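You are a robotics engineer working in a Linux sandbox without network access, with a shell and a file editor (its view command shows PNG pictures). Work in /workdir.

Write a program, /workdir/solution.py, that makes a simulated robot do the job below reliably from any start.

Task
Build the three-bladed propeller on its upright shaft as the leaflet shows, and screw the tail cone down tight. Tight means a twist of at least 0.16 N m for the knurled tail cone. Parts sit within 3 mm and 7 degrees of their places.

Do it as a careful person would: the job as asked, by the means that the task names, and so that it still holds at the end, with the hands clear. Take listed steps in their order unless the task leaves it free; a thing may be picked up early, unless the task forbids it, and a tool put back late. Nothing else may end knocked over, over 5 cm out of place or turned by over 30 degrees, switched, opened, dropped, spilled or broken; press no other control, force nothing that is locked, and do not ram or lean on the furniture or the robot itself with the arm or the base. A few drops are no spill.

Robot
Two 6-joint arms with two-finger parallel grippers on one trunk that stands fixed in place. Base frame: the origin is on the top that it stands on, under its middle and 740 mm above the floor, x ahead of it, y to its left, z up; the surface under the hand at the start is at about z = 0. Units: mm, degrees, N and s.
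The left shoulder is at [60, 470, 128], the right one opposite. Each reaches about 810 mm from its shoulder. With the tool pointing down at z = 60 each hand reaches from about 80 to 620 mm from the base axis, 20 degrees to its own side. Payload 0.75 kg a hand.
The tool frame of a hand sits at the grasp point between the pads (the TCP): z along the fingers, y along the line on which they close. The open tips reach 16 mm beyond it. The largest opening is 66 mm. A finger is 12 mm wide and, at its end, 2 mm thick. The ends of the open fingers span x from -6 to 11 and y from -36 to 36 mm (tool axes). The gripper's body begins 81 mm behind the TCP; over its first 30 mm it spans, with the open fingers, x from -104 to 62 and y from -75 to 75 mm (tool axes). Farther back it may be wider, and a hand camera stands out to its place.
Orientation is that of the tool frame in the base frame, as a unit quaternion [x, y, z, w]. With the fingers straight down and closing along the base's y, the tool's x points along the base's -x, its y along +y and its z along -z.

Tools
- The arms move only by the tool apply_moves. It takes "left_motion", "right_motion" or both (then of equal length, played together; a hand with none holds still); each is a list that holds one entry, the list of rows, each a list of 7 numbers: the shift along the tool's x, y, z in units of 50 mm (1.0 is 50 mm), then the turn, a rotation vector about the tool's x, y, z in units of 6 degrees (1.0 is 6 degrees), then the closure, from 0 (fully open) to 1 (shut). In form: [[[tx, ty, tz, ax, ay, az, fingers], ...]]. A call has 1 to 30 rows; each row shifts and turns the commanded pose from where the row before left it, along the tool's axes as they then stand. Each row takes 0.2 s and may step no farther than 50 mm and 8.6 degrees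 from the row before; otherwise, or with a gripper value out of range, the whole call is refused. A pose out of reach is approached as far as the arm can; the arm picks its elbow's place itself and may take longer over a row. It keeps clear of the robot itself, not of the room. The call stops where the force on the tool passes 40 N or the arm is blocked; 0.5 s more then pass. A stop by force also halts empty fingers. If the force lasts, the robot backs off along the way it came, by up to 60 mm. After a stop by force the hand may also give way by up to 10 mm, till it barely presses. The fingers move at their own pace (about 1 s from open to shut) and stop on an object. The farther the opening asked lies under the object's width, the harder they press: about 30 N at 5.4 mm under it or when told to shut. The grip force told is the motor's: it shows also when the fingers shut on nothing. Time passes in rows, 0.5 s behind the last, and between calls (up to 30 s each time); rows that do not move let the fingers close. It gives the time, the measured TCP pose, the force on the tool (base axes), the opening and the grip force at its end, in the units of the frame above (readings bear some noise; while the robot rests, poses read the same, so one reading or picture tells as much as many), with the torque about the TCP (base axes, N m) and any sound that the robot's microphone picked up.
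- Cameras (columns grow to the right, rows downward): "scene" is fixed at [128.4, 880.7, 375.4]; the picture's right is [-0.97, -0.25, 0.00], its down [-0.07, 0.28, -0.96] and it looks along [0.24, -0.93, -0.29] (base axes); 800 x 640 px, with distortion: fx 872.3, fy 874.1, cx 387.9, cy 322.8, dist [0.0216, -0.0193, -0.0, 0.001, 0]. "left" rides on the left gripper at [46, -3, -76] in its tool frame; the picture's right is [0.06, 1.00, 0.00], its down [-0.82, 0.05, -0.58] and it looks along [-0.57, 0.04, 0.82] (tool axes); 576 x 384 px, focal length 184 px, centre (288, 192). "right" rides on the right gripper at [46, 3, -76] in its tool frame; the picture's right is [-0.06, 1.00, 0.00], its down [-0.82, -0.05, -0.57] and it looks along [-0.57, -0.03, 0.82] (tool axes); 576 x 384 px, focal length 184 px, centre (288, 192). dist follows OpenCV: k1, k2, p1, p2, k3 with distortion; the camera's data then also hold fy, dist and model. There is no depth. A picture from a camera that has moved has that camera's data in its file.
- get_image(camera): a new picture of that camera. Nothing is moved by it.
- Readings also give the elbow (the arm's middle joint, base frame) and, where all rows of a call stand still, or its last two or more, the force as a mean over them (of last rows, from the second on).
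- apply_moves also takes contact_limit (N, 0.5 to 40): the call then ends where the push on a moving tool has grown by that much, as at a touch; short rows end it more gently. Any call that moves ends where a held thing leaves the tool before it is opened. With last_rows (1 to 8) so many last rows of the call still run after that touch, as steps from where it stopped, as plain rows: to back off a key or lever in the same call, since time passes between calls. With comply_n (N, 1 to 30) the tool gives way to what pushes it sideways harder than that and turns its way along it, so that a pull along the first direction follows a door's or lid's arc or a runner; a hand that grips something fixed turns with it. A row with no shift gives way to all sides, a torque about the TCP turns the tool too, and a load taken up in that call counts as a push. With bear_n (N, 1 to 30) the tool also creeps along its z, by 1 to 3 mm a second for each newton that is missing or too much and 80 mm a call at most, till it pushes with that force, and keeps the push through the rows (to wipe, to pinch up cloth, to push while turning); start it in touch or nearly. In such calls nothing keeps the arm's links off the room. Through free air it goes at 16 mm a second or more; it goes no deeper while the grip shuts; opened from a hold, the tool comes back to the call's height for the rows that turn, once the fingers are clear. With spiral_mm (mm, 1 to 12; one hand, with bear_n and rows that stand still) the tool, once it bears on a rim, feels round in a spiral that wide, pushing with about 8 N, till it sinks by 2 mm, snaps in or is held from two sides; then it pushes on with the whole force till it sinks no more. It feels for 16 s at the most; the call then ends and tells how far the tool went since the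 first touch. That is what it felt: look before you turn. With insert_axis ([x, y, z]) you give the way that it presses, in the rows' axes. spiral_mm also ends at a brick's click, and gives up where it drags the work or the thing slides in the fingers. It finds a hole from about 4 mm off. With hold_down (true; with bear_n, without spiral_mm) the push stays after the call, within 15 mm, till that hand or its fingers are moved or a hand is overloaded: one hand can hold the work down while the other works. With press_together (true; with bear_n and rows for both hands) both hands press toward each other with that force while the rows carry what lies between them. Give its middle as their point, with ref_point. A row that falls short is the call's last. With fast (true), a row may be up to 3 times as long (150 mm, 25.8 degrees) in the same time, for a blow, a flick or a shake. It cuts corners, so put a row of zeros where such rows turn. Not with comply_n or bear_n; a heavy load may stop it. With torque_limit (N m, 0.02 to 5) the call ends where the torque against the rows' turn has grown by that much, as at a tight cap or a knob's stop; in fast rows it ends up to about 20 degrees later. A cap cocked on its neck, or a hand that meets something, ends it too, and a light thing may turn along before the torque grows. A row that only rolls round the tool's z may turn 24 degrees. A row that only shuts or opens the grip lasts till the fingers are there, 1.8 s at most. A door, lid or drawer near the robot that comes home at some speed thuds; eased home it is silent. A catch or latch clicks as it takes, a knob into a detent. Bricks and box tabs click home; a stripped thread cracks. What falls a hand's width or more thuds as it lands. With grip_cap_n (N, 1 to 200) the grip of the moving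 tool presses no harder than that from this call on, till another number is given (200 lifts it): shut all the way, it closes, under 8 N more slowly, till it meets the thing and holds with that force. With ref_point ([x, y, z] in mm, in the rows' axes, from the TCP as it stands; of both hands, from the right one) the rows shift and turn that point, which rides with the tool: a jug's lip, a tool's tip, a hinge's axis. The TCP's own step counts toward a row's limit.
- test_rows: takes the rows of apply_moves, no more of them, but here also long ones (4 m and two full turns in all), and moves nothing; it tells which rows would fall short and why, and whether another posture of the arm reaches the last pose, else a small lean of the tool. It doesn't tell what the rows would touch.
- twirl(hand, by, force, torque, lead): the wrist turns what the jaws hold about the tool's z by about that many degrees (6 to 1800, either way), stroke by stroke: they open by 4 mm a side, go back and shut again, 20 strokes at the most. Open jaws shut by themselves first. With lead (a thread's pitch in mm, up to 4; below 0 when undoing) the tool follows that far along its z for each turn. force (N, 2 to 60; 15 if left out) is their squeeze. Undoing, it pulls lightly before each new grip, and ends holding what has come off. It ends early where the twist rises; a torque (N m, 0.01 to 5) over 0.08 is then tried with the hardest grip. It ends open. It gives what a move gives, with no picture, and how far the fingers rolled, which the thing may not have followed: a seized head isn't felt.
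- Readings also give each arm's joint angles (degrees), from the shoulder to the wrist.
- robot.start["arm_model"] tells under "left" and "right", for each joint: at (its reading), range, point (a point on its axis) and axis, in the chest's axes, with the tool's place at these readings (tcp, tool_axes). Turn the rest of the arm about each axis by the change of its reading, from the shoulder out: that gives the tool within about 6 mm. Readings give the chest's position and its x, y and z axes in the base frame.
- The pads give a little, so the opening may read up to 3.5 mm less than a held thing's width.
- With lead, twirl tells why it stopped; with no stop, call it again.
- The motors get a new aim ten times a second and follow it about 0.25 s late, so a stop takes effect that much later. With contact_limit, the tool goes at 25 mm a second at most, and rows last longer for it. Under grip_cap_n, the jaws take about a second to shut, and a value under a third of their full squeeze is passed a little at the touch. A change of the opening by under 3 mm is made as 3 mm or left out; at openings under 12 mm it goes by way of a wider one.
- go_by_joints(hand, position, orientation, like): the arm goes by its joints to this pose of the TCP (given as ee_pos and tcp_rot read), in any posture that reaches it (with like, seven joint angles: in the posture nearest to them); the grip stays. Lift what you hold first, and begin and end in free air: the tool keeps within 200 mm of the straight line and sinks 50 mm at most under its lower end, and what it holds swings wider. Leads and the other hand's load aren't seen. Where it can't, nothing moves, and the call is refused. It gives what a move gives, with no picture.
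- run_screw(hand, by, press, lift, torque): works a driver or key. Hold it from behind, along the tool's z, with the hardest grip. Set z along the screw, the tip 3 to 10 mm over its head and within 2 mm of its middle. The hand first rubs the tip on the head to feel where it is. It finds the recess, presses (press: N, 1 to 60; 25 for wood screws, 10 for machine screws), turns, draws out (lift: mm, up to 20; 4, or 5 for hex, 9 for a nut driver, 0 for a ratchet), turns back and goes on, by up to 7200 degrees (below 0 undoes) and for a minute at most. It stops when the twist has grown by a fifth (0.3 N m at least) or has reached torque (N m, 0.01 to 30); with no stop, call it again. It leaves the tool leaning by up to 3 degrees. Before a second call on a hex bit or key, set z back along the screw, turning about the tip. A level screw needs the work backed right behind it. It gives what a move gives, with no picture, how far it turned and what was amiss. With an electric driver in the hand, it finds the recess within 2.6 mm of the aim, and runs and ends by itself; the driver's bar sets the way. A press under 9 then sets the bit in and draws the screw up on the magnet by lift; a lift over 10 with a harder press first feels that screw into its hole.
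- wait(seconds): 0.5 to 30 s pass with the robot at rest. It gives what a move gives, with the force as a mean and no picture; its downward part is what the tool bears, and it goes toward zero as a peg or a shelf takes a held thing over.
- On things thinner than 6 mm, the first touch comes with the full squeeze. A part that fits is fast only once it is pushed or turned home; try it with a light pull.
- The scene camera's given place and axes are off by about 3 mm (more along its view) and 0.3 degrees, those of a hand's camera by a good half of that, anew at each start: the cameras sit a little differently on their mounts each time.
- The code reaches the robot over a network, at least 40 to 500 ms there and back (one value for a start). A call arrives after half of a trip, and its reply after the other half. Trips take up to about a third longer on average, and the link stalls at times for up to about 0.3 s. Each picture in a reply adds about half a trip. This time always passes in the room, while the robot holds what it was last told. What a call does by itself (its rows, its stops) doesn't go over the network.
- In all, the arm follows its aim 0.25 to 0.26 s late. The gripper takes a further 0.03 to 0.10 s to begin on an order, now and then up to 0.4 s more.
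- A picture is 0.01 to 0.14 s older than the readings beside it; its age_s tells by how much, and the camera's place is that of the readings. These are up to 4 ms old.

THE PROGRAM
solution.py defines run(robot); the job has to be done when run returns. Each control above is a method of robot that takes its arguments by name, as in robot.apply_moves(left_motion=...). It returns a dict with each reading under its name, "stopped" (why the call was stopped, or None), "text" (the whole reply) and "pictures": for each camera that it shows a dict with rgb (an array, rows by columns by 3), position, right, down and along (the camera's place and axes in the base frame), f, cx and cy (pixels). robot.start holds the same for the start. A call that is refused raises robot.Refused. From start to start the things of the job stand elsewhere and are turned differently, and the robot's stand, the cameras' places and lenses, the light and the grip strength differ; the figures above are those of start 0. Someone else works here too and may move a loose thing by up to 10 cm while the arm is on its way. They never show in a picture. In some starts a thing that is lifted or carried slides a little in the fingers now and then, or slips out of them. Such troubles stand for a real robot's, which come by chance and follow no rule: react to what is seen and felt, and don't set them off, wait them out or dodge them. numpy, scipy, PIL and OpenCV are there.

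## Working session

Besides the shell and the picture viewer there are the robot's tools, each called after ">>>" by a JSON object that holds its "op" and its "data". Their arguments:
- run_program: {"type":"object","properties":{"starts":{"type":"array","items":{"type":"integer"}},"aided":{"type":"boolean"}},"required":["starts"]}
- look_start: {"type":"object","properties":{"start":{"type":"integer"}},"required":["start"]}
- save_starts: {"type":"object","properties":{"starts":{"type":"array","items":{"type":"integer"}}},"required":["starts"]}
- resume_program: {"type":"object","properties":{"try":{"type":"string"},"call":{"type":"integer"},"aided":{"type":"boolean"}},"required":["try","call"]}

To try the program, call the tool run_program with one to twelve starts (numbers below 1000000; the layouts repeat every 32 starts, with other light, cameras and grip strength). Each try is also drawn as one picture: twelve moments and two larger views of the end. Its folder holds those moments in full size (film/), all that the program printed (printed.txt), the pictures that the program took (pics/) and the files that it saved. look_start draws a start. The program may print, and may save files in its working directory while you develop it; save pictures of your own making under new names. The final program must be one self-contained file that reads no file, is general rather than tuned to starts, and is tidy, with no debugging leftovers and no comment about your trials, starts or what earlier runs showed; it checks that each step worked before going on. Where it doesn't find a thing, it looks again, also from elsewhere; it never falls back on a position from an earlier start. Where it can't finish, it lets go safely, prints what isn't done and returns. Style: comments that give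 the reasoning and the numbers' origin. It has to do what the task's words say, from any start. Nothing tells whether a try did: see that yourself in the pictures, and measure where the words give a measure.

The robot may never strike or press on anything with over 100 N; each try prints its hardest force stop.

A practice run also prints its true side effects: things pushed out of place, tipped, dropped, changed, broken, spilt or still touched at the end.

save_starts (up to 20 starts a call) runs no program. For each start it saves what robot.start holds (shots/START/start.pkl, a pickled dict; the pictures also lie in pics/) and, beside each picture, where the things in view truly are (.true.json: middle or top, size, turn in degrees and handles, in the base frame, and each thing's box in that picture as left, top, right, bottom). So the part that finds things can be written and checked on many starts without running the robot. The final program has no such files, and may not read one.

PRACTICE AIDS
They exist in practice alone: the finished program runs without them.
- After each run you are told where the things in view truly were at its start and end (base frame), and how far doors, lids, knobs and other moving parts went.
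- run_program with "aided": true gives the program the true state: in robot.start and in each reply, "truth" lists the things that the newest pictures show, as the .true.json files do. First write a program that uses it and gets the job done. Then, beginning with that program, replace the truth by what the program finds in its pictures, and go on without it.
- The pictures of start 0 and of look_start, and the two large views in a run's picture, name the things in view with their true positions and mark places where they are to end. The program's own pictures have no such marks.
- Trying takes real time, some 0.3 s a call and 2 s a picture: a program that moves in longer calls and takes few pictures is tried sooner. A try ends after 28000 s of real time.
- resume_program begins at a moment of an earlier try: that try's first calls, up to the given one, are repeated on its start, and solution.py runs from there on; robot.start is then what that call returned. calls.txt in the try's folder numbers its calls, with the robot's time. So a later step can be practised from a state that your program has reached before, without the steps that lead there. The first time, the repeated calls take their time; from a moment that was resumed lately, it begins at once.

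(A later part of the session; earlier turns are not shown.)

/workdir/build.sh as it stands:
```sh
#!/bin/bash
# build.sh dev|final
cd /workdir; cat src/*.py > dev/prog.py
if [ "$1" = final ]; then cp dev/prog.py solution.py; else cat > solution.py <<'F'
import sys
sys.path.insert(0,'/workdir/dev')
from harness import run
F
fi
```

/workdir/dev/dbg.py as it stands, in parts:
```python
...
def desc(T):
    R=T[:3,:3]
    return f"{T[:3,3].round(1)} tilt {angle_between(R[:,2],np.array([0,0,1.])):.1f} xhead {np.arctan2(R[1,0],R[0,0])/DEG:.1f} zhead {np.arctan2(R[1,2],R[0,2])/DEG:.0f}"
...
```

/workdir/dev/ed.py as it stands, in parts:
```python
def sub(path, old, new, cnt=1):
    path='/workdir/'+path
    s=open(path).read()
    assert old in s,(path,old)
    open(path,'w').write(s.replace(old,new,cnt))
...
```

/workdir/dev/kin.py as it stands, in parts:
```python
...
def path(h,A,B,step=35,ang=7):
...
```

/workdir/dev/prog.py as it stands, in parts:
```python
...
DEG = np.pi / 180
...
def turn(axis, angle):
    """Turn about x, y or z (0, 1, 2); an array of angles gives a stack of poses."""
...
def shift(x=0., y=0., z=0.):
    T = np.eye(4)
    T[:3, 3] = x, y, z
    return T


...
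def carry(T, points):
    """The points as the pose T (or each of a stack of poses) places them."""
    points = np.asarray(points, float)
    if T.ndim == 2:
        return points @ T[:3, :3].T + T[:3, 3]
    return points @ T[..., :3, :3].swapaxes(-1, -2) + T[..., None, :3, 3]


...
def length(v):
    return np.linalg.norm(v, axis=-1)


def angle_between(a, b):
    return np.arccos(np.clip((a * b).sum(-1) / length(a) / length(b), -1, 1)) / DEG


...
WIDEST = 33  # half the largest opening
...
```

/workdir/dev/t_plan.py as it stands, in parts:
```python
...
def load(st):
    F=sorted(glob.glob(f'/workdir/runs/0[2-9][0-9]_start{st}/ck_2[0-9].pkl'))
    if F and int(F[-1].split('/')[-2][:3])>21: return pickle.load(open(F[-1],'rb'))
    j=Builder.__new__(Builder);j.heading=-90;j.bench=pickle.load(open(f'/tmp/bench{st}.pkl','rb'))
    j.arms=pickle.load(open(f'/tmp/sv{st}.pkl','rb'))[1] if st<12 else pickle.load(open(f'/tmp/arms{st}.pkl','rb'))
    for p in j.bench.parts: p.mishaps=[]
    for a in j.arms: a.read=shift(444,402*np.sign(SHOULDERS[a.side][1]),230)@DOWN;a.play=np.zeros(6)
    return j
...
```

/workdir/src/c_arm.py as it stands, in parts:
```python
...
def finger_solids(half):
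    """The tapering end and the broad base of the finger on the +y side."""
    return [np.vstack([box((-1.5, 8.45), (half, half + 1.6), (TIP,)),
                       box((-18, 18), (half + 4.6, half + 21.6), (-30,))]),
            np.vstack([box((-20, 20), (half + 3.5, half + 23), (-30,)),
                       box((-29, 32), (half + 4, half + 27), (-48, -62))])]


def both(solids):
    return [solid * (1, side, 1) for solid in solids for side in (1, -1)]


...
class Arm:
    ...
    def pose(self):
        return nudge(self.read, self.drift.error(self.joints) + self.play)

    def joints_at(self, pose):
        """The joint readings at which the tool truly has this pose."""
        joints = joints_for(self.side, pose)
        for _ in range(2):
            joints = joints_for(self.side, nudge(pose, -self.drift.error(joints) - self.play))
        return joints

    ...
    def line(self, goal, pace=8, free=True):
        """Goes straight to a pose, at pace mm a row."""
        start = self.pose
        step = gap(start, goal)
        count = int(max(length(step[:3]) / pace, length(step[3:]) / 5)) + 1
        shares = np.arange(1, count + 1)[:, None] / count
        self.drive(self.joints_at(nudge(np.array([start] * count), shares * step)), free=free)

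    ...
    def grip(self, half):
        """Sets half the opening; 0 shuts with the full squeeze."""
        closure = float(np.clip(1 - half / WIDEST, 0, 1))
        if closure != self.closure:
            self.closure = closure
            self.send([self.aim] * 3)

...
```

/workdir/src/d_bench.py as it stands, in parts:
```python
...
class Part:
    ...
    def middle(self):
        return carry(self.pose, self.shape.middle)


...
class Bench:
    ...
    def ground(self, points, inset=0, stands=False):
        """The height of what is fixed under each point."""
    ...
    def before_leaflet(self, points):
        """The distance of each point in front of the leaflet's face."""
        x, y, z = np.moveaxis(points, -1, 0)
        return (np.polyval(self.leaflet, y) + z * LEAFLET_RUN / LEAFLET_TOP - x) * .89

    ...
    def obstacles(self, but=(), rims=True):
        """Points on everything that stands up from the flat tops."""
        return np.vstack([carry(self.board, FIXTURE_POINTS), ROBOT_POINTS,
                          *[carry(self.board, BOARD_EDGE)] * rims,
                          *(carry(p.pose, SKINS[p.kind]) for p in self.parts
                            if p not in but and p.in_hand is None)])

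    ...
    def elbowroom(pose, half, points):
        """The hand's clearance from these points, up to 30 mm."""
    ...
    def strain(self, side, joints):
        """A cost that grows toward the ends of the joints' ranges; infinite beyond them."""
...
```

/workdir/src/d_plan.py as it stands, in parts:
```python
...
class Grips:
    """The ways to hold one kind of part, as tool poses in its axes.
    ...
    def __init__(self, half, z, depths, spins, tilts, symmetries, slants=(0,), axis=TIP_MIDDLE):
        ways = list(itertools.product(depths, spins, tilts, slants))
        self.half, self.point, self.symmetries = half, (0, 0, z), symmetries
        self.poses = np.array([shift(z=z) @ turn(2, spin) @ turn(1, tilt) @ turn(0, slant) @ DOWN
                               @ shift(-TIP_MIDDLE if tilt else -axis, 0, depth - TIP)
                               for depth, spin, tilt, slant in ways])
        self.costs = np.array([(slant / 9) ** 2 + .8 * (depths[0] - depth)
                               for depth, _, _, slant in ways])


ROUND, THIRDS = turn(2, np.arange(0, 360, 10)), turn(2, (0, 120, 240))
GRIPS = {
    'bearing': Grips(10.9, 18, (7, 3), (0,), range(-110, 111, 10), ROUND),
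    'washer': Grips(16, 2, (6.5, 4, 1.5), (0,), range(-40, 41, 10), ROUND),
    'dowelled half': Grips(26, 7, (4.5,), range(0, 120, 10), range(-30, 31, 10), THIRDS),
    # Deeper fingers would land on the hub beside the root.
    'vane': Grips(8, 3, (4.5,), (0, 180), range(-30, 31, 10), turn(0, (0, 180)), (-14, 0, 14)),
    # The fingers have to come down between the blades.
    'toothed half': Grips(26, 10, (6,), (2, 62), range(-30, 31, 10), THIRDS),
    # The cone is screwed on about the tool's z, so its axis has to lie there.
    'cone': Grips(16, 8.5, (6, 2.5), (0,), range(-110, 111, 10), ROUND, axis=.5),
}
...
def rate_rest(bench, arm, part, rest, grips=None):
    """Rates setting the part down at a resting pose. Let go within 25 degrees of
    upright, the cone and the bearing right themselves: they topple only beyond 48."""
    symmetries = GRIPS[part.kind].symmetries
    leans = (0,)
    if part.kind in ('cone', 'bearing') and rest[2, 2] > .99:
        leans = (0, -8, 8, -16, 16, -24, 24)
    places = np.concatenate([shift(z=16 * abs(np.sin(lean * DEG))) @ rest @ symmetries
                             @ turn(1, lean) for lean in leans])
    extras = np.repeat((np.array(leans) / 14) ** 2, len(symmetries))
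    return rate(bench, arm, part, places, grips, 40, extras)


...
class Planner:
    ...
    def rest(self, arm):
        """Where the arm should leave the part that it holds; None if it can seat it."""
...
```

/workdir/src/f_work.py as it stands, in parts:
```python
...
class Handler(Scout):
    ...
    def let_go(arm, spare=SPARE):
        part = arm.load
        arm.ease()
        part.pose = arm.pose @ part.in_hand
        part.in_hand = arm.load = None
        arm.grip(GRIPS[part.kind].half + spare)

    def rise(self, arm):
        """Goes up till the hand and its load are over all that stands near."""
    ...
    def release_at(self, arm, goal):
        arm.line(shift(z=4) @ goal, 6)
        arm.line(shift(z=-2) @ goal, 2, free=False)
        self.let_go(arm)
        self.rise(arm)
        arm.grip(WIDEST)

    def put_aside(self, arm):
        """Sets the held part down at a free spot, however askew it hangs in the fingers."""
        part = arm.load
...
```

```bash
cd /workdir/dev && export OMP_NUM_THREADS=1 OPENBLAS_NUM_THREADS=1 && cat > t_why.py <<'E'
from t_plan import *
st=int(sys.argv[1]);kind=sys.argv[2];x,y=float(sys.argv[3]),float(sys.argv[4])
j=load(st);b=j.bench
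p=min((p for p in b.parts if p.kind==kind),key=lambda p:length(p.middle[:2]-(x,y)))
print(desc(p.pose),p.score,b.leaflet,b.board[:2,3]);print(p.pose.round(2))
order=list(STOCK)
b.parts=[q for q in b.parts if order.index(q.kind)>order.index(kind) or q is p]
ways=GRIPS[kind];pts=b.obstacles([p]);pts=pts[length(pts-p.middle)<260]
rows=[]
for arm in j.arms:
  for gi,g in enumerate(ways.poses):
    for s in ways.symmetries:
        T=p.pose@s@g;lean=angle_between(T[:3,2],-UP)
        if lean>70: continue
        q=arm.joints_at(T);qa=arm.joints_at(T@shift(z=-BACK_OFF))
        s1,s2=b.strain(arm.side,q),b.strain(arm.side,qa)
        corners=carry(T,np.vstack([*both(finger_solids(ways.half+SPARE)),*BODY]))
        hg=(corners[:,2]-b.ground(corners)+3).min();hl=(b.before_leaflet(corners)-2).min()
        er=b.elbowroom(T,ways.half+NARROW,pts)
        rows.append((min(hg,hl,er)-50*(not np.isfinite(s1+s2)),arm.side,gi,f'lean {lean:.0f} g {angle_between(g[:3,2],-UP):.0f} strain {s1:.1f} {s2:.1f} ground {hg:.1f} leaf {hl:.1f} elbow {er:.1f}',q.round(),T[:3,2].round(2),T[:3,0].round(2)))
for r in sorted(rows,key=lambda r:-r[0])[:14]: print(*r[1:])
print()
for r in sorted([r for r in rows if r[0]<-40 and r[1]=='right'],key=lambda r:-r[0])[:8]: print(*r[1:])
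E
python3 t_why.py 12 vane 482 -164; python3 t_why.py 2 cone 448 -154
```

```text
[ 490.1 -134.7   10.5] tilt 49.3 xhead -106.2 zhead -17 1.094321357555984 [  0.01 529.41] [316. -22.]
[[  -0.28    0.63    0.73  490.11]
 [  -0.96   -0.17   -0.22 -134.67]
 [  -0.01   -0.76    0.65   10.48]
 [   0.      0.      0.      1.  ]]
right 20 lean 43 g 33 strain 0.4 0.4 ground 0.8 leaf -43.8 elbow 10.0 [ 21.  48.  65.  47.  78. 129.] [-0.32  0.61 -0.73] [0.6  0.72 0.34]
right 21 lean 43 g 33 strain 0.4 0.4 ground 0.9 leaf -46.4 elbow 10.0 [ 21.  49.  62.  47.  79. -50.] [-0.32  0.61 -0.73] [-0.6  -0.72 -0.34]
right 17 lean 39 g 24 strain 0.3 0.5 ground 1.3 leaf -50.3 elbow 10.0 [ 23.  55.  50.  39.  89. 134.] [-0.42  0.48 -0.77] [0.51 0.83 0.23]
right 24 lean 39 g 24 strain 0.3 1.2 ground 1.3 leaf -52.7 elbow 9.4 [ 23.  56.  47.  40.  91. -44.] [-0.42  0.48 -0.77] [-0.51 -0.83 -0.23]
right 19 lean 56 g 30 strain 0.6 0.6 ground -5.8 leaf -73.4 elbow 11.6 [ 18.  59.  51.  55.  92. 129.] [-0.49  0.67 -0.56] [0.6  0.72 0.34]
right 22 lean 56 g 30 strain 0.6 1.0 ground -3.5 leaf -76.1 elbow 11.6 [ 19.  60.  48.  55.  93. -49.] [-0.49  0.67 -0.56] [-0.6  -0.72 -0.34]
left 20 lean 43 g 33 strain inf inf ground 0.8 leaf -43.8 elbow 10.0 [-55.  76.  11.   4. 135.  69.] [-0.32  0.61 -0.73] [0.6  0.72 0.34]
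left 21 lean 43 g 33 strain inf inf ground 0.9 leaf -46.4 elbow 10.0 [ -55.   76.   11.    5.  136. -110.] [-0.32  0.61 -0.73] [-0.6  -0.72 -0.34]
left 17 lean 39 g 24 strain inf inf ground 1.3 leaf -50.3 elbow 10.0 [-53.  76.  11.  -6. 132.  61.] [-0.42  0.48 -0.77] [0.51 0.83 0.23]
left 24 lean 39 g 24 strain inf inf ground 1.3 leaf -52.7 elbow 9.4 [ -53.   76.   11.   -6.  132. -118.] [-0.42  0.48 -0.77] [-0.51 -0.83 -0.23]
left 14 lean 36 g 17 strain inf inf ground 1.9 leaf -56.6 elbow 10.5 [-51.  75.  11. -15. 128.  54.] [-0.49  0.33 -0.8 ] [0.4  0.91 0.12]
right 14 lean 36 g 17 strain inf inf ground 1.9 leaf -56.6 elbow 10.5 [ 25.  66.  27.  34. 106. 140.] [-0.49  0.33 -0.8 ] [0.4  0.91 0.12]
left 27 lean 36 g 17 strain inf inf ground 1.9 leaf -58.7 elbow 10.2 [ -51.   75.   11.  -15.  128. -125.] [-0.49  0.33 -0.8 ] [-0.4  -0.91 -0.12]
right 27 lean 36 g 17 strain inf inf ground 1.9 leaf -58.7 elbow 10.2 [ 25.  73.  11.  36. 112. -35.] [-0.49  0.33 -0.8 ] [-0.4  -0.91 -0.12]

right 20 lean 43 g 33 strain 0.4 0.4 ground 0.8 leaf -43.8 elbow 10.0 [ 21.  48.  65.  47.  78. 129.] [-0.32  0.61 -0.73] [0.6  0.72 0.34]
right 21 lean 43 g 33 strain 0.4 0.4 ground 0.9 leaf -46.4 elbow 10.0 [ 21.  49.  62.  47.  79. -50.] [-0.32  0.61 -0.73] [-0.6  -0.72 -0.34]
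right 17 lean 39 g 24 strain 0.3 0.5 ground 1.3 leaf -50.3 elbow 10.0 [ 23.  55.  50.  39.  89. 134.] [-0.42  0.48 -0.77] [0.51 0.83 0.23]
right 24 lean 39 g 24 strain 0.3 1.2 ground 1.3 leaf -52.7 elbow 9.4 [ 23.  56.  47.  40.  91. -44.] [-0.42  0.48 -0.77] [-0.51 -0.83 -0.23]
right 19 lean 56 g 30 strain 0.6 0.6 ground -5.8 leaf -73.4 elbow 11.6 [ 18.  59.  51.  55.  92. 129.] [-0.49  0.67 -0.56] [0.6  0.72 0.34]
right 22 lean 56 g 30 strain 0.6 1.0 ground -3.5 leaf -76.1 elbow 11.6 [ 19.  60.  48.  55.  93. -49.] [-0.49  0.67 -0.56] [-0.6  -0.72 -0.34]
right 14 lean 36 g 17 strain inf inf ground 1.9 leaf -56.6 elbow 10.5 [ 25.  66.  27.  34. 106. 140.] [-0.49  0.33 -0.8 ] [0.4  0.91 0.12]
right 27 lean 36 g 17 strain inf inf ground 1.9 leaf -58.7 elbow 10.2 [ 25.  73.  11.  36. 112. -35.] [-0.49  0.33 -0.8 ] [-0.4  -0.91 -0.12]
[ 455.3 -147.6   22.1] tilt 117.0 xhead 171.3 zhead -9 0.7180121871677525 [  0.05 492.19] [280. -74.]
[[  -0.45    0.16    0.88  455.29]
 [   0.07    0.99   -0.14 -147.6 ]
 [  -0.89   -0.     -0.45   22.11]
 [   0.      0.      0.      1.  ]]
right 45 lean 37 g 110 strain 2.4 1.8 ground 4.6 leaf -2.6 elbow 7.9 [  29.   26.  102.   46.   39. -163.] [ 0.07  0.6  -0.8 ] [ 0.91 -0.37 -0.19]
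right 22 lean 37 g 110 strain 2.5 1.9 ground 1.8 leaf -4.0 elbow 6.8 [  29.   26.  102.   47.   39. -164.] [ 0.07  0.6  -0.8 ] [ 0.91 -0.37 -0.19]
right 45 lean 28 g 110 strain 0.2 0.2 ground 7.6 leaf -4.2 elbow 11.9 [  31.   27.   95.   30.   46. -150.] [ 0.01  0.47 -0.88] [ 0.93 -0.32 -0.16]
right 22 lean 28 g 110 strain 0.2 0.2 ground 4.5 leaf -5.6 elbow 10.8 [  32.   28.   95.   30.   46. -151.] [ 0.01  0.47 -0.88] [ 0.93 -0.32 -0.16]
right 45 lean 19 g 110 strain 0.1 0.1 ground 10.9 leaf -5.9 elbow 14.8 [  34.   31.   87.   18.   55. -142.] [-0.04  0.33 -0.94] [ 0.95 -0.27 -0.14]
right 45 lean 55 g 110 strain 2.6 3.1 ground -6.3 leaf 0.1 elbow -1.5 [ 26.  26. 115.  90.  37. 159.] [ 0.22  0.79 -0.58] [ 0.86 -0.44 -0.27]
right 22 lean 19 g 110 strain 0.1 0.1 ground 7.6 leaf -7.2 elbow 13.4 [  34.   31.   87.   18.   55. -142.] [-0.04  0.33 -0.94] [ 0.95 -0.27 -0.14]
right 45 lean 11 g 110 strain 0.0 0.0 ground 14.5 leaf -7.6 elbow 18.7 [  37.   35.   78.    9.   65. -138.] [-0.09  0.18 -0.98] [ 0.97 -0.22 -0.13]
right 22 lean 55 g 110 strain 2.6 3.0 ground -8.3 leaf -1.3 elbow -3.2 [ 26.  26. 115.  91.  37. 159.] [ 0.22  0.79 -0.58] [ 0.86 -0.44 -0.27]
right 22 lean 11 g 110 strain 0.0 0.0 ground 11.1 leaf -8.9 elbow 17.5 [  37.   35.   78.    9.   65. -138.] [-0.09  0.18 -0.98] [ 0.97 -0.22 -0.13]
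right 45 lean 7 g 110 strain 0.0 0.0 ground 18.1 leaf -9.4 elbow 22.1 [  39.   39.   68.    2.   76. -136.] [-0.12  0.02 -0.99] [ 0.98 -0.16 -0.12]
right 22 lean 7 g 110 strain 0.0 0.0 ground 14.6 leaf -10.5 elbow 20.9 [  39.   40.   69.    2.   75. -136.] [-0.12  0.02 -0.99] [ 0.98 -0.16 -0.12]
right 45 lean 12 g 110 strain 0.0 0.0 ground 14.4 leaf -11.0 elbow 26.1 [  42.   45.   58.   -5.   87. -136.] [-0.14 -0.15 -0.98] [ 0.99 -0.1  -0.13]
right 22 lean 12 g 110 strain 0.0 0.0 ground 10.9 leaf -12.1 elbow 24.9 [  42.   45.   59.   -5.   86. -136.] [-0.14 -0.15 -0.98] [ 0.99 -0.1  -0.13]

right 20 lean 27 g 90 strain 0.0 3.9 ground 13.6 leaf -40.9 elbow 19.8 [  34.   53.   47.   14.   99. -139.] [-0.45  0.07 -0.89] [ 0.88 -0.14 -0.45]
right 43 lean 27 g 90 strain 0.0 5.2 ground 16.7 leaf -40.9 elbow 21.0 [  34.   54.   46.   14.  100. -139.] [-0.45  0.07 -0.89] [ 0.88 -0.14 -0.45]
right 23 lean 64 g 110 strain 2.4 2.2 ground -26.9 leaf -46.6 elbow -8.2 [ 24.  28. 119. 109.  44. -36.] [ 0.3   0.84 -0.45] [-0.83  0.46  0.32]
right 0 lean 64 g 110 strain 2.4 2.2 ground -28.5 leaf -48.1 elbow -9.3 [ 25.  29. 118. 109.  44. -36.] [ 0.3   0.84 -0.45] [-0.83  0.46  0.32]
right 23 lean 55 g 110 strain 1.6 1.4 ground -0.1 leaf -48.2 elbow -6.4 [ 25.  26. 114.  90.  38. -21.] [ 0.22  0.79 -0.58] [-0.86  0.44  0.27]
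right 0 lean 55 g 110 strain 1.6 1.5 ground -2.1 leaf -49.7 elbow -6.7 [ 26.  27. 114.  90.  38. -21.] [ 0.22  0.79 -0.58] [-0.86  0.44  0.27]
right 23 lean 46 g 110 strain 0.9 0.8 ground 2.0 leaf -50.1 elbow 5.2 [ 27.  26. 108.  67.  36.  -1.] [ 0.14  0.7  -0.7 ] [-0.88  0.41  0.23]
right 45 lean 46 g 110 strain inf inf ground 2.0 leaf -1.2 elbow 4.1 [ 27.  25. 109.  68.  36. 179.] [ 0.14  0.7  -0.7 ] [ 0.88 -0.41 -0.23]
```

```bash
cd /workdir && cat dev/ed.py && python3 - <<'E'
import sys;sys.path.insert(0,'dev')
from ed import *
sub('src/d_plan.py',"""        self.costs = np.array([(slant / 9) ** 2 + .8 * (depths[0] - depth)
""","""        self.costs = np.array([((slant + 45) % 90 / 9 - 5) ** 2 + .8 * (depths[0] - depth)
""")
sub('src/d_plan.py',"""    # Deeper fingers would land on the hub beside the root.
    'vane': Grips(8, 3, (4.5,), (0, 180), range(-30, 31, 10), turn(0, (0, 180)), (-14, 0, 14)),
""","""    # Deeper fingers would land on the hub beside the root. From the side, the root can
    # only be taken to a better place.
    'vane': Grips(8, 0, (1.4,), (0, 180), range(-30, 31, 10), turn(0, (0, 180)),
                  (-14, 0, 14, 76, 90, 104)),
""")
sub('src/d_plan.py',"'cone': Grips(16, 8.5, (6, 2.5), (0,), range(-110, 111, 10), ROUND, axis=.5)","'cone': Grips(16, 8.5, (6, 2.5), (0,), range(-130, 131, 10), ROUND, axis=.5)")
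sub('src/d_plan.py',"""    upright, the cone and the bearing right themselves: they topple only beyond 48.\"\"\"
    symmetries = GRIPS[part.kind].symmetries
    leans = (0,)
    if part.kind in ('cone', 'bearing') and rest[2, 2] > .99:
        leans = (0, -8, 8, -16, 16, -24, 24)
    places = np.concatenate([shift(z=16 * abs(np.sin(lean * DEG))) @ rest @ symmetries
                             @ turn(1, lean) for lean in leans])
""","""    upright, the cone and the bearing right themselves: they topple only beyond 48. A
    vane that is let go on the edge of its blade falls flat.\"\"\"
    symmetries = GRIPS[part.kind].symmetries
    axis, leans = 1, (0,)
    if part.kind in ('cone', 'bearing') and rest[2, 2] > .99:
        leans = (0, -8, 8, -16, 16, -24, 24)
    elif part.kind == 'vane':
        axis, leans = 0, (0, -20, 20, -40)
    places = np.concatenate([shift(z=16 * abs(np.sin(lean * DEG))) @ rest @ symmetries
                             @ turn(axis, lean) for lean in leans])
""")
sub('src/f_work.py',"""        self.let_go(arm)
        self.rise(arm)
        arm.grip(WIDEST)
""","""        self.let_go(arm)
        if abs(arm.pose[2, 1]) > .3:  # one finger is partly under the part
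            arm.line(arm.pose @ shift(z=-20), 5)
        self.rise(arm)
        arm.grip(WIDEST)
""")
E
./build.sh dev; cd dev; export OMP_NUM_THREADS=1 OPENBLAS_NUM_THREADS=1; time python3 t_plan.py 2 12 5 8 21 22 0 1
```

```text
def sub(path, old, new, cnt=1):
    path='/workdir/'+path
    s=open(path).read()
    assert old in s,(path,old)
    open(path,'w').write(s.replace(old,new,cnt))
def between(path,a,b,new):
    """replaces from the start of a up to (not including) b"""
    path='/workdir/'+path
    s=open(path).read();i=s.index(a);k=s.index(b,i+len(a)) if b else len(s)
    open(path,'w').write(s[:i]+new+s[k:])
2:  | b l1 | w l1 | d l2 | v r1 | v r1 | v r6 | t l2 | c r18(lean 9 g120 [ 472. -150.   13.] leaf 17)> l12> r1 26s
12:  | b l0 | w l1 | d l1 | v r3 | v r20(lean 27 g104 [ 482. -164.   10.] leaf 46)> r1 | v r29(lean 19 g17 [ 338. -201.   18.] leaf 177) | t r2 | c l12> r1 34s
5:  | b l0 | w l1 | d l0 | v r0 | v r1 | v r4 | t r1 | c r29(lean 16 g80 [499. -91.  10.] leaf 43)> r1 11s
8:  | b l7 | w l1 | d l0 | v l1 | v r1 | v l16(lean 49 g0 [202.  49.  10.] leaf 300) | t l1 | c l25(lean 57 g50 [497.  29.  14.] leaf 40)> r1 27s
21:  | b l1 | w l1 | d l1 | v r1 | v r1 | v r3 | t l2 | c l25(lean 5 g110 [444. 109.  15.] leaf 38)> l12> r1 26s
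22:  | b l0 | w l0 | d l1 | v l2 | v l3 | v l3 | t l0 | c l21(lean 35 g80 [506. 165.  15.] leaf 23)> l1 10s
0:  | b l0 | w l0 | d l1 | v l1 | v r2 | v r6> l1 | t l0 | c l18(lean 5 g110 [458. 303.  26.] leaf 77)> l12> l1 20s
1:  | b l5 | w l0 | d l1 | v r2 | v r8 | v r10 | t l0 | c l15(lean 48 g60 [457. -51.  25.] leaf 63)> l1 24s
real	1m36.650s
user	2m54.121s
sys	0m2.700s
```

>>> {"op": "run_program", "data": {"starts": [2,12,25,26,27,28,30,31]}}

```text
start 2: the program ran to its end; ended at 1022 s after 580 calls; force stops 0; side effects: none; picture: runs/024_start2/film.png
truly, at the start (base frame, mm): flanged stern bearing middle [162.0, 211.0, 19.0], turned 43.0 degrees; red thrust washer middle [220.0, 130.0, 22.0], turned -90.0 degrees; dowelled hub half middle [315.0, 126.0, 23.0], turned 71.0 degrees; propeller vane middle [161.0, -304.0, 11.0], turned -71.0 degrees; propeller vane middle [212.0, 64.0, 18.0], turned 176.0 degrees; propeller vane middle [407.0, -185.0, 17.0], turned -6.0 degrees; toothed hub half middle [405.0, 39.0, 22.0], turned -65.0 degrees; knurled tail cone middle [448.0, -154.0, 14.0], turned -25.0 degrees; blue shaft block middle [270.0, -75.0, 64.0], turned -90.0 degrees; propeller board middle [295.0, -75.0, 18.0], turned -90.0 degrees; yellow duster middle [278.0, 406.0, 13.0], its own corners [[166.0, 330.0, 1.0], [383.0, 336.0, 1.0], [379.0, 491.0, 1.0], [178.0, 490.0, 1.0]], 40% lying open; propeller leaflet middle [573.0, -55.0, 133.0], turned -92.0 degrees
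truly, at the end (base frame, mm): flanged stern bearing middle [271.0, -75.0, 52.0], turned 169.0 degrees; red thrust washer middle [270.0, -74.0, 68.0], turned -65.0 degrees; dowelled hub half middle [270.0, -75.0, 81.0], turned -89.0 degrees; propeller vane middle [271.0, -121.0, 85.0], turned -89.0 degrees; propeller vane middle [229.0, -52.0, 85.0], turned 151.0 degrees; propeller vane middle [310.0, -51.0, 85.0], turned 31.0 degrees; toothed hub half middle [270.0, -74.0, 92.0], turned -89.0 degrees; knurled tail cone middle [270.0, -74.0, 122.0], turned -109.0 degrees; yellow duster middle [278.0, 406.0, 13.0], its own corners [[166.0, 330.0, 1.0], [383.0, 336.0, 1.0], [379.0, 491.0, 1.0], [178.0, 490.0, 1.0]], 40% lying open; propeller leaflet middle [573.0, -55.0, 133.0], turned -92.0 degrees; propeller board middle [295.0, -75.0, 18.0], turned -90.0 degrees; blue shaft block middle [270.0, -74.0, 64.0], turned -90.0 degrees
BUILT

start 12: the program ran to its end; ended at 1194 s after 744 calls; force stops 1, the hardest at 40 N; side effects: none; picture: runs/024_start12/film.png
truly, at the start (base frame, mm): flanged stern bearing middle [396.0, 208.0, 26.0], turned -147.0 degrees; red thrust washer middle [270.0, 180.0, 22.0], turned -90.0 degrees; dowelled hub half middle [421.0, 42.0, 23.0], turned 76.0 degrees; propeller vane middle [216.0, -238.0, 14.0], turned -38.0 degrees; propeller vane middle [342.0, -204.0, 18.0], turned -52.0 degrees; propeller vane middle [486.0, -167.0, 10.0], turned -106.0 degrees; toothed hub half middle [478.0, -50.0, 20.0], turned -162.0 degrees; knurled tail cone middle [407.0, 151.0, 26.0], turned -166.0 degrees; blue shaft block middle [320.0, -25.0, 64.0], turned -90.0 degrees; propeller board middle [345.0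, -25.0, 18.0], turned -90.0 degrees; propeller leaflet middle [628.0, -28.0, 133.0], turned -90.0 degrees; yellow duster middle [328.0, 456.0, 13.0], its own corners [[216.0, 380.0, 1.0], [433.0, 386.0, 1.0], [429.0, 541.0, 1.0], [228.0, 540.0, 1.0]], 40% lying open
truly, at the end (base frame, mm): flanged stern bearing middle [321.0, -24.0, 52.0], turned -169.0 degrees; red thrust washer middle [321.0, -25.0, 68.0], turned -102.0 degrees; dowelled hub half middle [321.0, -25.0, 81.0], turned 31.0 degrees; propeller vane middle [321.0, -72.0, 85.0], turned -90.0 degrees; propeller vane middle [361.0, -1.0, 85.0], turned 31.0 degrees; propeller vane middle [280.0, -2.0, 85.0], turned 151.0 degrees; toothed hub half middle [321.0, -25.0, 92.0], turned 150.0 degrees; knurled tail cone middle [321.0, -25.0, 122.0], turned -132.0 degrees; yellow duster middle [328.0, 456.0, 13.0], its own corners [[216.0, 380.0, 1.0], [433.0, 386.0, 1.0], [429.0, 541.0, 1.0], [228.0, 540.0, 1.0]], 40% lying open; red tape gun middle [344.0, 729.0, 29.0], turned 10.0 degrees; propeller leaflet middle [628.0, -28.0, 133.0], turned -90.0 degrees; blue shaft block middle [321.0, -25.0, 64.0], turned -90.0 degrees; propeller board middle [346.0, -24.0, 18.0], turned -90.0 degrees
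Starting over on a part: stopped in row 3 (right hand): the force on the tool passed its limit at 40 N (the readings are from after the stop)
Starting over on a part: a vane has come off the stack
BUILT

start 25: the program ran to its end; ended at 880 s after 564 calls; force stops 0; side effects: none; picture: runs/024_start25/film.png
truly, at the start (base frame, mm): flanged stern bearing middle [300.0, 210.0, 20.0], turned 112.0 degrees; red thrust washer middle [220.0, 130.0, 22.0], turned -90.0 degrees; dowelled hub half middle [371.0, -10.0, 23.0], turned 84.0 degrees; propeller vane middle [162.0, -337.0, 12.0], turned 141.0 degrees; propeller vane middle [274.0, -192.0, 18.0], turned 168.0 degrees; propeller vane middle [391.0, -296.0, 18.0], turned 137.0 degrees; toothed hub half middle [349.0, 135.0, 22.0], turned -92.0 degrees; knurled tail cone middle [450.0, 122.0, 14.0], turned 19.0 degrees; blue shaft block middle [270.0, -75.0, 64.0], turned -90.0 degrees; propeller board middle [295.0, -75.0, 18.0], turned -90.0 degrees; propeller leaflet middle [565.0, -74.0, 133.0], turned -89.0 degrees; yellow duster middle [278.0, 406.0, 13.0], its own corners [[166.0, 330.0, 1.0], [383.0, 336.0, 1.0], [379.0, 491.0, 1.0], [178.0, 490.0, 1.0]], 40% lying open
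truly, at the end (base frame, mm): flanged stern bearing middle [270.0, -75.0, 52.0], turned -19.0 degrees; red thrust washer middle [270.0, -75.0, 68.0], turned 12.0 degrees; dowelled hub half middle [270.0, -75.0, 81.0], turned 150.0 degrees; propeller vane middle [162.0, -337.0, 12.0], turned 141.0 degrees; propeller vane middle [274.0, -192.0, 18.0], turned 168.0 degrees; propeller vane middle [229.0, -51.0, 83.0], turned 150.0 degrees; toothed hub half middle [349.0, 135.0, 22.0], turned -92.0 degrees; knurled tail cone middle [450.0, 122.0, 14.0], turned 19.0 degrees; yellow duster middle [278.0, 406.0, 13.0], its own corners [[166.0, 330.0, 1.0], [383.0, 336.0, 1.0], [379.0, 491.0, 1.0], [178.0, 490.0, 1.0]], 40% lying open; red tape gun middle [294.0, 679.0, 29.0], turned 10.0 degrees; propeller leaflet middle [565.0, -74.0, 133.0], turned -89.0 degrees; blue shaft block middle [270.0, -75.0, 64.0], turned -90.0 degrees; propeller board middle [295.0, -75.0, 18.0], turned -90.0 degrees
Starting over on a part: the fingers missed the vane
Starting over on a part: the fingers missed the vane
Starting over on a part: the fingers missed the vane
Starting over on a part: the fingers missed the vane
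Starting over on a part: the fingers missed the vane
Starting over on a part: the fingers missed the vane
ENOUGH

start 26: the program ran to its end; ended at 990 s after 579 calls; force stops 0; side effects: none; picture: runs/024_start26/film.png
truly, at the start (base frame, mm): flanged stern bearing middle [381.0, 229.0, 14.0], turned 177.0 degrees; red thrust washer middle [220.0, 130.0, 22.0], turned -90.0 degrees; dowelled hub half middle [410.0, -22.0, 23.0], turned 12.0 degrees; propeller vane middle [185.0, -255.0, 18.0], turned 99.0 degrees; propeller vane middle [293.0, -247.0, 30.0], turned -90.0 degrees; propeller vane middle [373.0, -247.0, 30.0], turned -90.0 degrees; toothed hub half middle [310.0, 140.0, 22.0], turned -90.0 degrees; knurled tail cone middle [394.0, -153.0, 26.0], turned -102.0 degrees; blue shaft block middle [270.0, -75.0, 64.0], turned -90.0 degrees; propeller board middle [295.0, -75.0, 18.0], turned -90.0 degrees; propeller leaflet middle [560.0, -76.0, 133.0], turned -91.0 degrees; yellow duster middle [279.0, 406.0, 13.0], its own corners [[166.0, 330.0, 1.0], [383.0, 336.0, 1.0], [379.0, 491.0, 1.0], [178.0, 490.0, 1.0]], 40% lying open
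truly, at the end (base frame, mm): flanged stern bearing middle [270.0, -75.0, 52.0], turned 116.0 degrees; dowelled hub half middle [270.0, -76.0, 81.0], turned 30.0 degrees; propeller vane middle [230.0, -51.0, 85.0], turned 148.0 degrees; propeller vane middle [270.0, -122.0, 85.0], turned -90.0 degrees; propeller vane middle [311.0, -52.0, 85.0], turned 30.0 degrees; toothed hub half middle [270.0, -76.0, 92.0], turned -91.0 degrees; knurled tail cone middle [270.0, -75.0, 122.0], turned 177.0 degrees; yellow duster middle [279.0, 406.0, 13.0], its own corners [[166.0, 330.0, 1.0], [383.0, 336.0, 1.0], [379.0, 491.0, 1.0], [178.0, 490.0, 1.0]], 40% lying open; propeller leaflet middle [560.0, -76.0, 133.0], turned -91.0 degrees; red tape gun middle [294.0, 679.0, 29.0], turned 10.0 degrees; blue shaft block middle [270.0, -75.0, 64.0], turned -90.0 degrees; propeller board middle [295.0, -75.0, 18.0], turned -90.0 degrees
Starting over on a part: the cone is not where it was
BUILT

start 27: the program ran to its end; ended at 1053 s after 590 calls; force stops 0; side effects: none; picture: runs/024_start27/film.png
truly, at the start (base frame, mm): flanged stern bearing middle [198.0, 361.0, 14.0], turned -111.0 degrees; red thrust washer middle [270.0, 280.0, 22.0], turned -90.0 degrees; dowelled hub half middle [438.0, -10.0, 23.0], turned -168.0 degrees; propeller vane middle [212.0, 107.0, 11.0], turned -77.0 degrees; propeller vane middle [309.0, -74.0, 18.0], turned 139.0 degrees; propeller vane middle [403.0, -140.0, 18.0], turned 76.0 degrees; toothed hub half middle [436.0, 107.0, 22.0], turned -116.0 degrees; knurled tail cone middle [394.0, 276.0, 26.0], turned 99.0 degrees; blue shaft block middle [320.0, 75.0, 64.0], turned -90.0 degrees; propeller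 board middle [345.0, 75.0, 18.0], turned -90.0 degrees; propeller leaflet middle [609.0, -42.0, 133.0], turned -91.0 degrees; yellow duster middle [329.0, 556.0, 13.0], its own corners [[216.0, 480.0, 1.0], [433.0, 486.0, 1.0], [429.0, 641.0, 1.0], [228.0, 640.0, 1.0]], 40% lying open
truly, at the end (base frame, mm): flanged stern bearing middle [320.0, 75.0, 52.0], turned -126.0 degrees; red thrust washer middle [320.0, 75.0, 68.0], turned -110.0 degrees; dowelled hub half middle [320.0, 75.0, 81.0], turned -89.0 degrees; propeller vane middle [279.0, 98.0, 85.0], turned 150.0 degrees; propeller vane middle [361.0, 99.0, 85.0], turned 30.0 degrees; propeller vane middle [321.0, 28.0, 85.0], turned -89.0 degrees; toothed hub half middle [320.0, 75.0, 92.0], turned -90.0 degrees; knurled tail cone middle [320.0, 75.0, 122.0], turned -106.0 degrees; yellow duster middle [329.0, 556.0, 13.0], its own corners [[216.0, 480.0, 1.0], [433.0, 486.0, 1.0], [429.0, 641.0, 1.0], [228.0, 640.0, 1.0]], 40% lying open; blue shaft block middle [320.0, 75.0, 64.0], turned -90.0 degrees; propeller board middle [345.0, 75.0, 18.0], turned -90.0 degrees; propeller leaflet middle [609.0, -42.0, 133.0], turned -91.0 degrees
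Starting over on a part: a vane has come off the stack
BUILT

start 28: the program ran to its end; ended at 1109 s after 671 calls; force stops 0; side effects: none; picture: runs/024_start28/film.png
truly, at the start (base frame, mm): flanged stern bearing middle [257.0, 383.0, 14.0], turned -168.0 degrees; red thrust washer middle [270.0, 280.0, 22.0], turned -90.0 degrees; dowelled hub half middle [449.0, 27.0, 23.0], turned 45.0 degrees; propeller vane middle [194.0, -24.0, 12.0], turned 34.0 degrees; propeller vane middle [343.0, -97.0, 30.0], turned -90.0 degrees; propeller vane middle [453.0, -121.0, 17.0], turned 34.0 degrees; toothed hub half middle [360.0, 290.0, 22.0], turned -90.0 degrees; knurled tail cone middle [454.0, 151.0, 26.0], turned -22.0 degrees; blue shaft block middle [320.0, 75.0, 64.0], turned -90.0 degrees; propeller board middle [345.0, 75.0, 18.0], turned -90.0 degrees; yellow duster middle [329.0, 556.0, 13.0], its own corners [[216.0, 480.0, 1.0], [433.0, 486.0, 1.0], [429.0, 641.0, 1.0], [228.0, 640.0, 1.0]], 40% lying open; propeller leaflet middle [612.0, 54.0, 133.0], turned -90.0 degrees
truly, at the end (base frame, mm): flanged stern bearing middle [309.0, 156.0, 52.0], turned 72.0 degrees; red thrust washer middle [309.0, 156.0, 68.0], turned -138.0 degrees; dowelled hub half middle [309.0, 156.0, 81.0], turned -80.0 degrees; propeller vane middle [345.0, 186.0, 84.0], turned 40.0 degrees; propeller vane middle [264.0, 172.0, 84.0], turned 160.0 degrees; propeller vane middle [316.0, 110.0, 84.0], turned -80.0 degrees; toothed hub half middle [309.0, 156.0, 92.0], turned 159.0 degrees; knurled tail cone middle [319.0, 76.0, 31.0], turned 108.0 degrees; yellow duster middle [329.0, 556.0, 13.0], its own corners [[216.0, 479.0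, 1.0], [433.0, 486.0, 1.0], [429.0, 641.0, 1.0], [228.0, 640.0, 1.0]], 40% lying open; blue shaft block middle [309.0, 156.0, 64.0], turned -91.0 degrees; propeller board middle [333.0, 156.0, 18.0], turned -91.0 degrees; propeller leaflet middle [612.0, 54.0, 133.0], turned -90.0 degrees
Starting over on a part: the cone is not on the shaft
Starting over on a part: the cone is not where it was
Starting over on a part: the cone is not where it was
Starting over on a part: no cone is to be seen
Starting over on a part: the cone is not where it was
Starting over on a part: the cone is not where it was
ENOUGH

start 30: the program ran to its end; ended at 1442 s after 734 calls; force stops 0; side effects: none; picture: runs/024_start30/film.png
truly, at the start (base frame, mm): flanged stern bearing middle [185.0, 319.0, 14.0], turned -71.0 degrees; red thrust washer middle [270.0, 280.0, 22.0], turned -90.0 degrees; dowelled hub half middle [426.0, -7.0, 23.0], turned -59.0 degrees; propeller vane middle [216.0, -87.0, 14.0], turned -106.0 degrees; propeller vane middle [343.0, -97.0, 30.0], turned -90.0 degrees; propeller vane middle [418.0, -129.0, 18.0], turned 1.0 degrees; toothed hub half middle [360.0, 290.0, 22.0], turned -90.0 degrees; knurled tail cone middle [511.0, 130.0, 14.0], turned -40.0 degrees; blue shaft block middle [320.0, 75.0, 64.0], turned -90.0 degrees; propeller board middle [345.0, 75.0, 18.0], turned -90.0 degrees; propeller leaflet middle [623.0, 78.0, 133.0], turned -91.0 degrees; yellow duster middle [329.0, 556.0, 13.0], its own corners [[216.0, 480.0, 1.0], [433.0, 486.0, 1.0], [429.0, 641.0, 1.0], [228.0, 640.0, 1.0]], 40% lying open
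truly, at the end (base frame, mm): flanged stern bearing middle [320.0, 76.0, 52.0], turned -114.0 degrees; red thrust washer middle [320.0, 75.0, 68.0], turned -102.0 degrees; dowelled hub half middle [320.0, 75.0, 81.0], turned 30.0 degrees; propeller vane middle [320.0, 28.0, 85.0], turned -90.0 degrees; propeller vane middle [279.0, 99.0, 85.0], turned 150.0 degrees; propeller vane middle [360.0, 98.0, 85.0], turned 30.0 degrees; toothed hub half middle [320.0, 75.0, 92.0], turned -90.0 degrees; knurled tail cone middle [319.0, 75.0, 122.0], turned -29.0 degrees; yellow duster middle [329.0, 556.0, 13.0], its own corners [[216.0, 480.0, 1.0], [433.0, 486.0, 1.0], [429.0, 641.0, 1.0], [228.0, 640.0, 1.0]], 40% lying open; propeller leaflet middle [623.0, 78.0, 133.0], turned -91.0 degrees; blue shaft block middle [319.0, 75.0, 64.0], turned -90.0 degrees; propeller board middle [345.0, 75.0, 18.0], turned -90.0 degrees
Starting over on a part: the fingers missed the bearing
BUILT

start 31: the program ran to its end; ended at 1134 s after 647 calls; force stops 0; side effects: none; picture: runs/024_start31/film.png
truly, at the start (base frame, mm): flanged stern bearing middle [241.0, 211.0, 20.0], turned -1.0 degrees; red thrust washer middle [220.0, 130.0, 22.0], turned -90.0 degrees; dowelled hub half middle [313.0, 116.0, 23.0], turned -74.0 degrees; propeller vane middle [107.0, -6.0, 6.0], turned -174.0 degrees; propeller vane middle [268.0, -199.0, 18.0], turned -165.0 degrees; propeller vane middle [375.0, -304.0, 18.0], turned -29.0 degrees; toothed hub half middle [412.0, 36.0, 22.0], turned -76.0 degrees; knurled tail cone middle [374.0, 111.0, 26.0], turned -146.0 degrees; blue shaft block middle [270.0, -75.0, 64.0], turned -90.0 degrees; propeller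 board middle [295.0, -75.0, 18.0], turned -90.0 degrees; yellow duster middle [279.0, 406.0, 13.0], its own corners [[166.0, 330.0, 1.0], [383.0, 336.0, 1.0], [379.0, 491.0, 1.0], [178.0, 490.0, 1.0]], 40% lying open; propeller leaflet middle [575.0, -7.0, 133.0], turned -89.0 degrees
truly, at the end (base frame, mm): flanged stern bearing middle [270.0, -76.0, 52.0], turned -111.0 degrees; red thrust washer middle [270.0, -76.0, 68.0], turned 36.0 degrees; dowelled hub half middle [270.0, -76.0, 81.0], turned -90.0 degrees; propeller vane middle [230.0, -52.0, 85.0], turned 150.0 degrees; propeller vane middle [270.0, -123.0, 85.0], turned -90.0 degrees; propeller vane middle [311.0, -53.0, 85.0], turned 30.0 degrees; toothed hub half middle [270.0, -76.0, 92.0], turned -91.0 degrees; knurled tail cone middle [270.0, -76.0, 122.0], turned 18.0 degrees; propeller board middle [295.0, -75.0, 18.0], turned -90.0 degrees; blue shaft block middle [270.0, -76.0, 64.0], turned -90.0 degrees; propeller leaflet middle [575.0, -7.0, 133.0], turned -89.0 degrees
Starting over on a part: a vane has come off the stack
Starting over on a part: the vane is not where it was
BUILT
```

```bash
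cd /workdir && for s in 2 12 26 27 30 31; do echo "== $s"; grep -E "TQ|wall" runs/024_start$s/log.txt | cut -c1-150 | sed 's/\[\]//' | awk '{printf "%s %s %s %s %s %s %s %s | ", $3,$4,$5,$6,$7,$8,$9,$10} END {print ""}'; grep "roll" runs/024_start$s/log.txt | tail -3; done
```

```text
== 2
TQ 1 lag 1.15 moved -0.01 twist -0.019 | TQ 2 lag 2.14 moved 0.00 twist -0.260 | TQ 3 lag 2.36 moved 0.78 twist -0.299 | TQ 4 lag 1.84 moved 2.30 twist -0.276 | TQ 5 lag 2.11 moved 3.03 twist -0.279 | TQ 6 lag 2.11 moved 4.03 twist -0.258 | TQ 7 lag 2.13 moved 5.01 twist -0.290 | TQ 8 lag 2.04 moved 6.10 twist -0.280 | TQ 9 lag 2.02 moved 7.12 twist -0.287 | TQ 10 lag 1.96 moved 8.18 twist -0.212 | TQ 11 lag 1.73 moved 9.42 twist -0.223 | TQ 12 lag 2.05 moved 10.10 twist -0.233 | TQ 13 lag 1.78 moved 11.36 twist -0.168 | TQ 14 lag 1.68 moved 12.46 twist -0.124 | wall 2086.2189366817474 robot 1915.7760212421417 cpu 103.087666024   | 
[525 938s] roll False 149.6 twist -0.088 F [3.4, 5.1, 1.8]
[533 952s] roll True -65.2 twist 0.241 F [-2.2, -5.7, 0.4]
[541 962s] roll True -150.0 twist 0.169 F [-2.8, -4.8, 0.3]
== 12
TQ 1 lag 1.01 moved 0.00 twist 0.027 | TQ 2 lag 1.89 moved 0.11 twist -0.165 | TQ 3 lag 1.97 moved 1.04 twist -0.216 | TQ 4 lag 1.93 moved 2.08 twist -0.155 | TQ 5 lag 1.81 moved 3.19 twist -0.134 | TQ 6 lag 1.27 moved 4.74 twist -0.121 | TQ 7 lag 1.73 moved 5.28 twist -0.109 | TQ 8 lag 1.38 moved 6.62 twist -0.144 | TQ 9 lag 1.84 moved 7.17 twist -0.153 | TQ 10 lag 1.62 moved 8.39 twist -0.188 | TQ 11 lag 1.41 moved 9.59 twist -0.137 | TQ 12 lag 2.27 moved 9.74 twist -0.238 | TQ 13 lag 2.14 moved 10.87 twist -0.292 | TQ 14 lag 2.09 moved 11.91 twist -0.303 | wall 2450.3335711956024 robot 2252.532910346985 cpu 131.964827631   | 
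[686 1109s] roll False 149.3 twist -0.051 F [-2.8, -4.8, 0.0]
[693 1120s] roll True -68.6 twist 0.241 F [4.0, 7.8, 3.5]
[703 1134s] roll True -136.4 twist 0.237 F [3.5, 5.5, 2.6]
== 26
TQ 1 lag 1.11 moved 0.00 twist -0.027 | TQ 2 lag 1.68 moved 0.44 twist -0.245 | TQ 3 lag 2.10 moved 1.01 twist -0.299 | TQ 4 lag 2.16 moved 1.95 twist -0.325 | TQ 5 lag 2.11 moved 3.00 twist -0.317 | TQ 6 lag 1.93 moved 4.18 twist -0.263 | TQ 7 lag 1.86 moved 5.25 twist -0.234 | TQ 8 lag 1.68 moved 6.43 twist -0.146 | TQ 9 lag 2.02 moved 7.09 twist -0.321 | TQ 10 lag 1.85 moved 8.26 twist -0.273 | TQ 11 lag 2.20 moved 8.91 twist -0.233 | TQ 12 lag 1.23 moved 10.88 twist -0.190 | TQ 13 lag 2.03 moved 11.08 twist -0.193 | TQ 14 lag 1.42 moved 12.69 twist -0.193 | wall 2113.412458181381 robot 1929.286164522171 cpu 106.447188199   | 
[528 908s] roll False 149.3 twist -0.043 F [4.5, 6.5, 1.9]
[534 919s] roll True -57.1 twist 0.161 F [-2.9, -4.9, 0.0]
[540 927s] roll True -146.7 twist 0.174 F [-3.4, -5.5, 0.2]
== 27
TQ 1 lag 1.07 moved 0.02 twist 0.045 | TQ 2 lag 2.06 moved 0.03 twist -0.223 | TQ 3 lag 2.73 moved 0.36 twist -0.257 | TQ 4 lag 2.64 moved 1.45 twist -0.334 | TQ 5 lag 2.89 moved 2.19 twist -0.345 | TQ 6 lag 2.75 moved 3.34 twist -0.371 | TQ 7 lag 2.83 moved 4.26 twist -0.359 | TQ 8 lag 3.07 moved 5.01 twist -0.424 | TQ 9 lag 3.16 moved 5.92 twist -0.443 | TQ 10 lag 3.24 moved 6.84 twist -0.483 | TQ 11 lag 3.15 moved 7.93 twist -0.451 | TQ 12 lag 3.31 moved 8.77 twist -0.532 | TQ 13 lag 3.55 moved 9.53 twist -0.483 | TQ 14 lag 3.73 moved 10.36 twist -0.513 | wall 2033.5946698188782 robot 1865.9607737064362 cpu 103.97485874   | 
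[534 965s] roll False 149.6 twist -0.025 F [4.3, -8.8, 1.3]
[541 977s] roll True -79.1 twist 0.350 F [-5.6, 8.0, -0.4]
[551 991s] roll True -146.9 twist 0.321 F [-2.1, 2.9, -0.1]
== 30
TQ 1 lag 1.11 moved -0.11 twist 0.133 | TQ 2 lag 1.94 moved 0.06 twist -0.088 | TQ 3 lag 2.93 moved 0.07 twist -0.333 | TQ 4 lag 2.93 moved 1.07 twist -0.385 | TQ 5 lag 3.17 moved 1.83 twist -0.487 | TQ 6 lag 3.04 moved 2.96 twist -0.456 | TQ 7 lag 3.07 moved 3.93 twist -0.433 | TQ 8 lag 2.68 moved 5.32 twist -0.424 | TQ 9 lag 2.95 moved 6.05 twist -0.370 | TQ 10 lag 3.12 moved 6.88 twist -0.390 | TQ 11 lag 2.51 moved 8.49 twist -0.371 | TQ 12 lag 2.39 moved 9.61 twist -0.253 | TQ 13 lag 2.75 moved 10.25 twist -0.288 | TQ 14 lag 2.59 moved 11.41 twist -0.316 | wall 2588.088427066803 robot 2405.7328028678894 cpu 120.484753392   | 
[673 1330s] roll False 149.5 twist -0.051 F [0.5, -0.9, 0.2]
[683 1351s] roll True -81.2 twist 0.212 F [-4.0, 6.1, -0.1]
[693 1367s] roll True -148.5 twist 0.326 F [-4.8, 6.4, 0.9]
== 31
TQ 1 lag 1.22 moved -0.11 twist 0.032 | TQ 2 lag 2.12 moved -0.00 twist -0.190 | TQ 3 lag 2.64 moved 0.47 twist -0.372 | TQ 4 lag 2.67 moved 1.44 twist -0.377 | TQ 5 lag 2.77 moved 2.34 twist -0.394 | TQ 6 lag 3.05 moved 3.06 twist -0.428 | TQ 7 lag 2.68 moved 4.43 twist -0.430 | TQ 8 lag 3.08 moved 5.03 twist -0.483 | TQ 9 lag 2.65 moved 6.46 twist -0.405 | TQ 10 lag 2.73 moved 7.38 twist -0.368 | TQ 11 lag 2.72 moved 8.39 twist -0.341 | TQ 12 lag 2.64 moved 9.47 twist -0.346 | TQ 13 lag 2.47 moved 10.64 twist -0.310 | TQ 14 lag 2.23 moved 11.88 twist -0.221 | wall 2177.549234390259 robot 1979.9742047786713 cpu 129.921131939   | 
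[591 1047s] roll False 149.4 twist -0.060 F [3.0, 2.0, -0.2]
[598 1059s] roll True -81.3 twist 0.359 F [-2.0, -5.1, 0.6]
[607 1071s] roll True -148.7 twist 0.305 F [-3.3, -5.3, 0.8]
```

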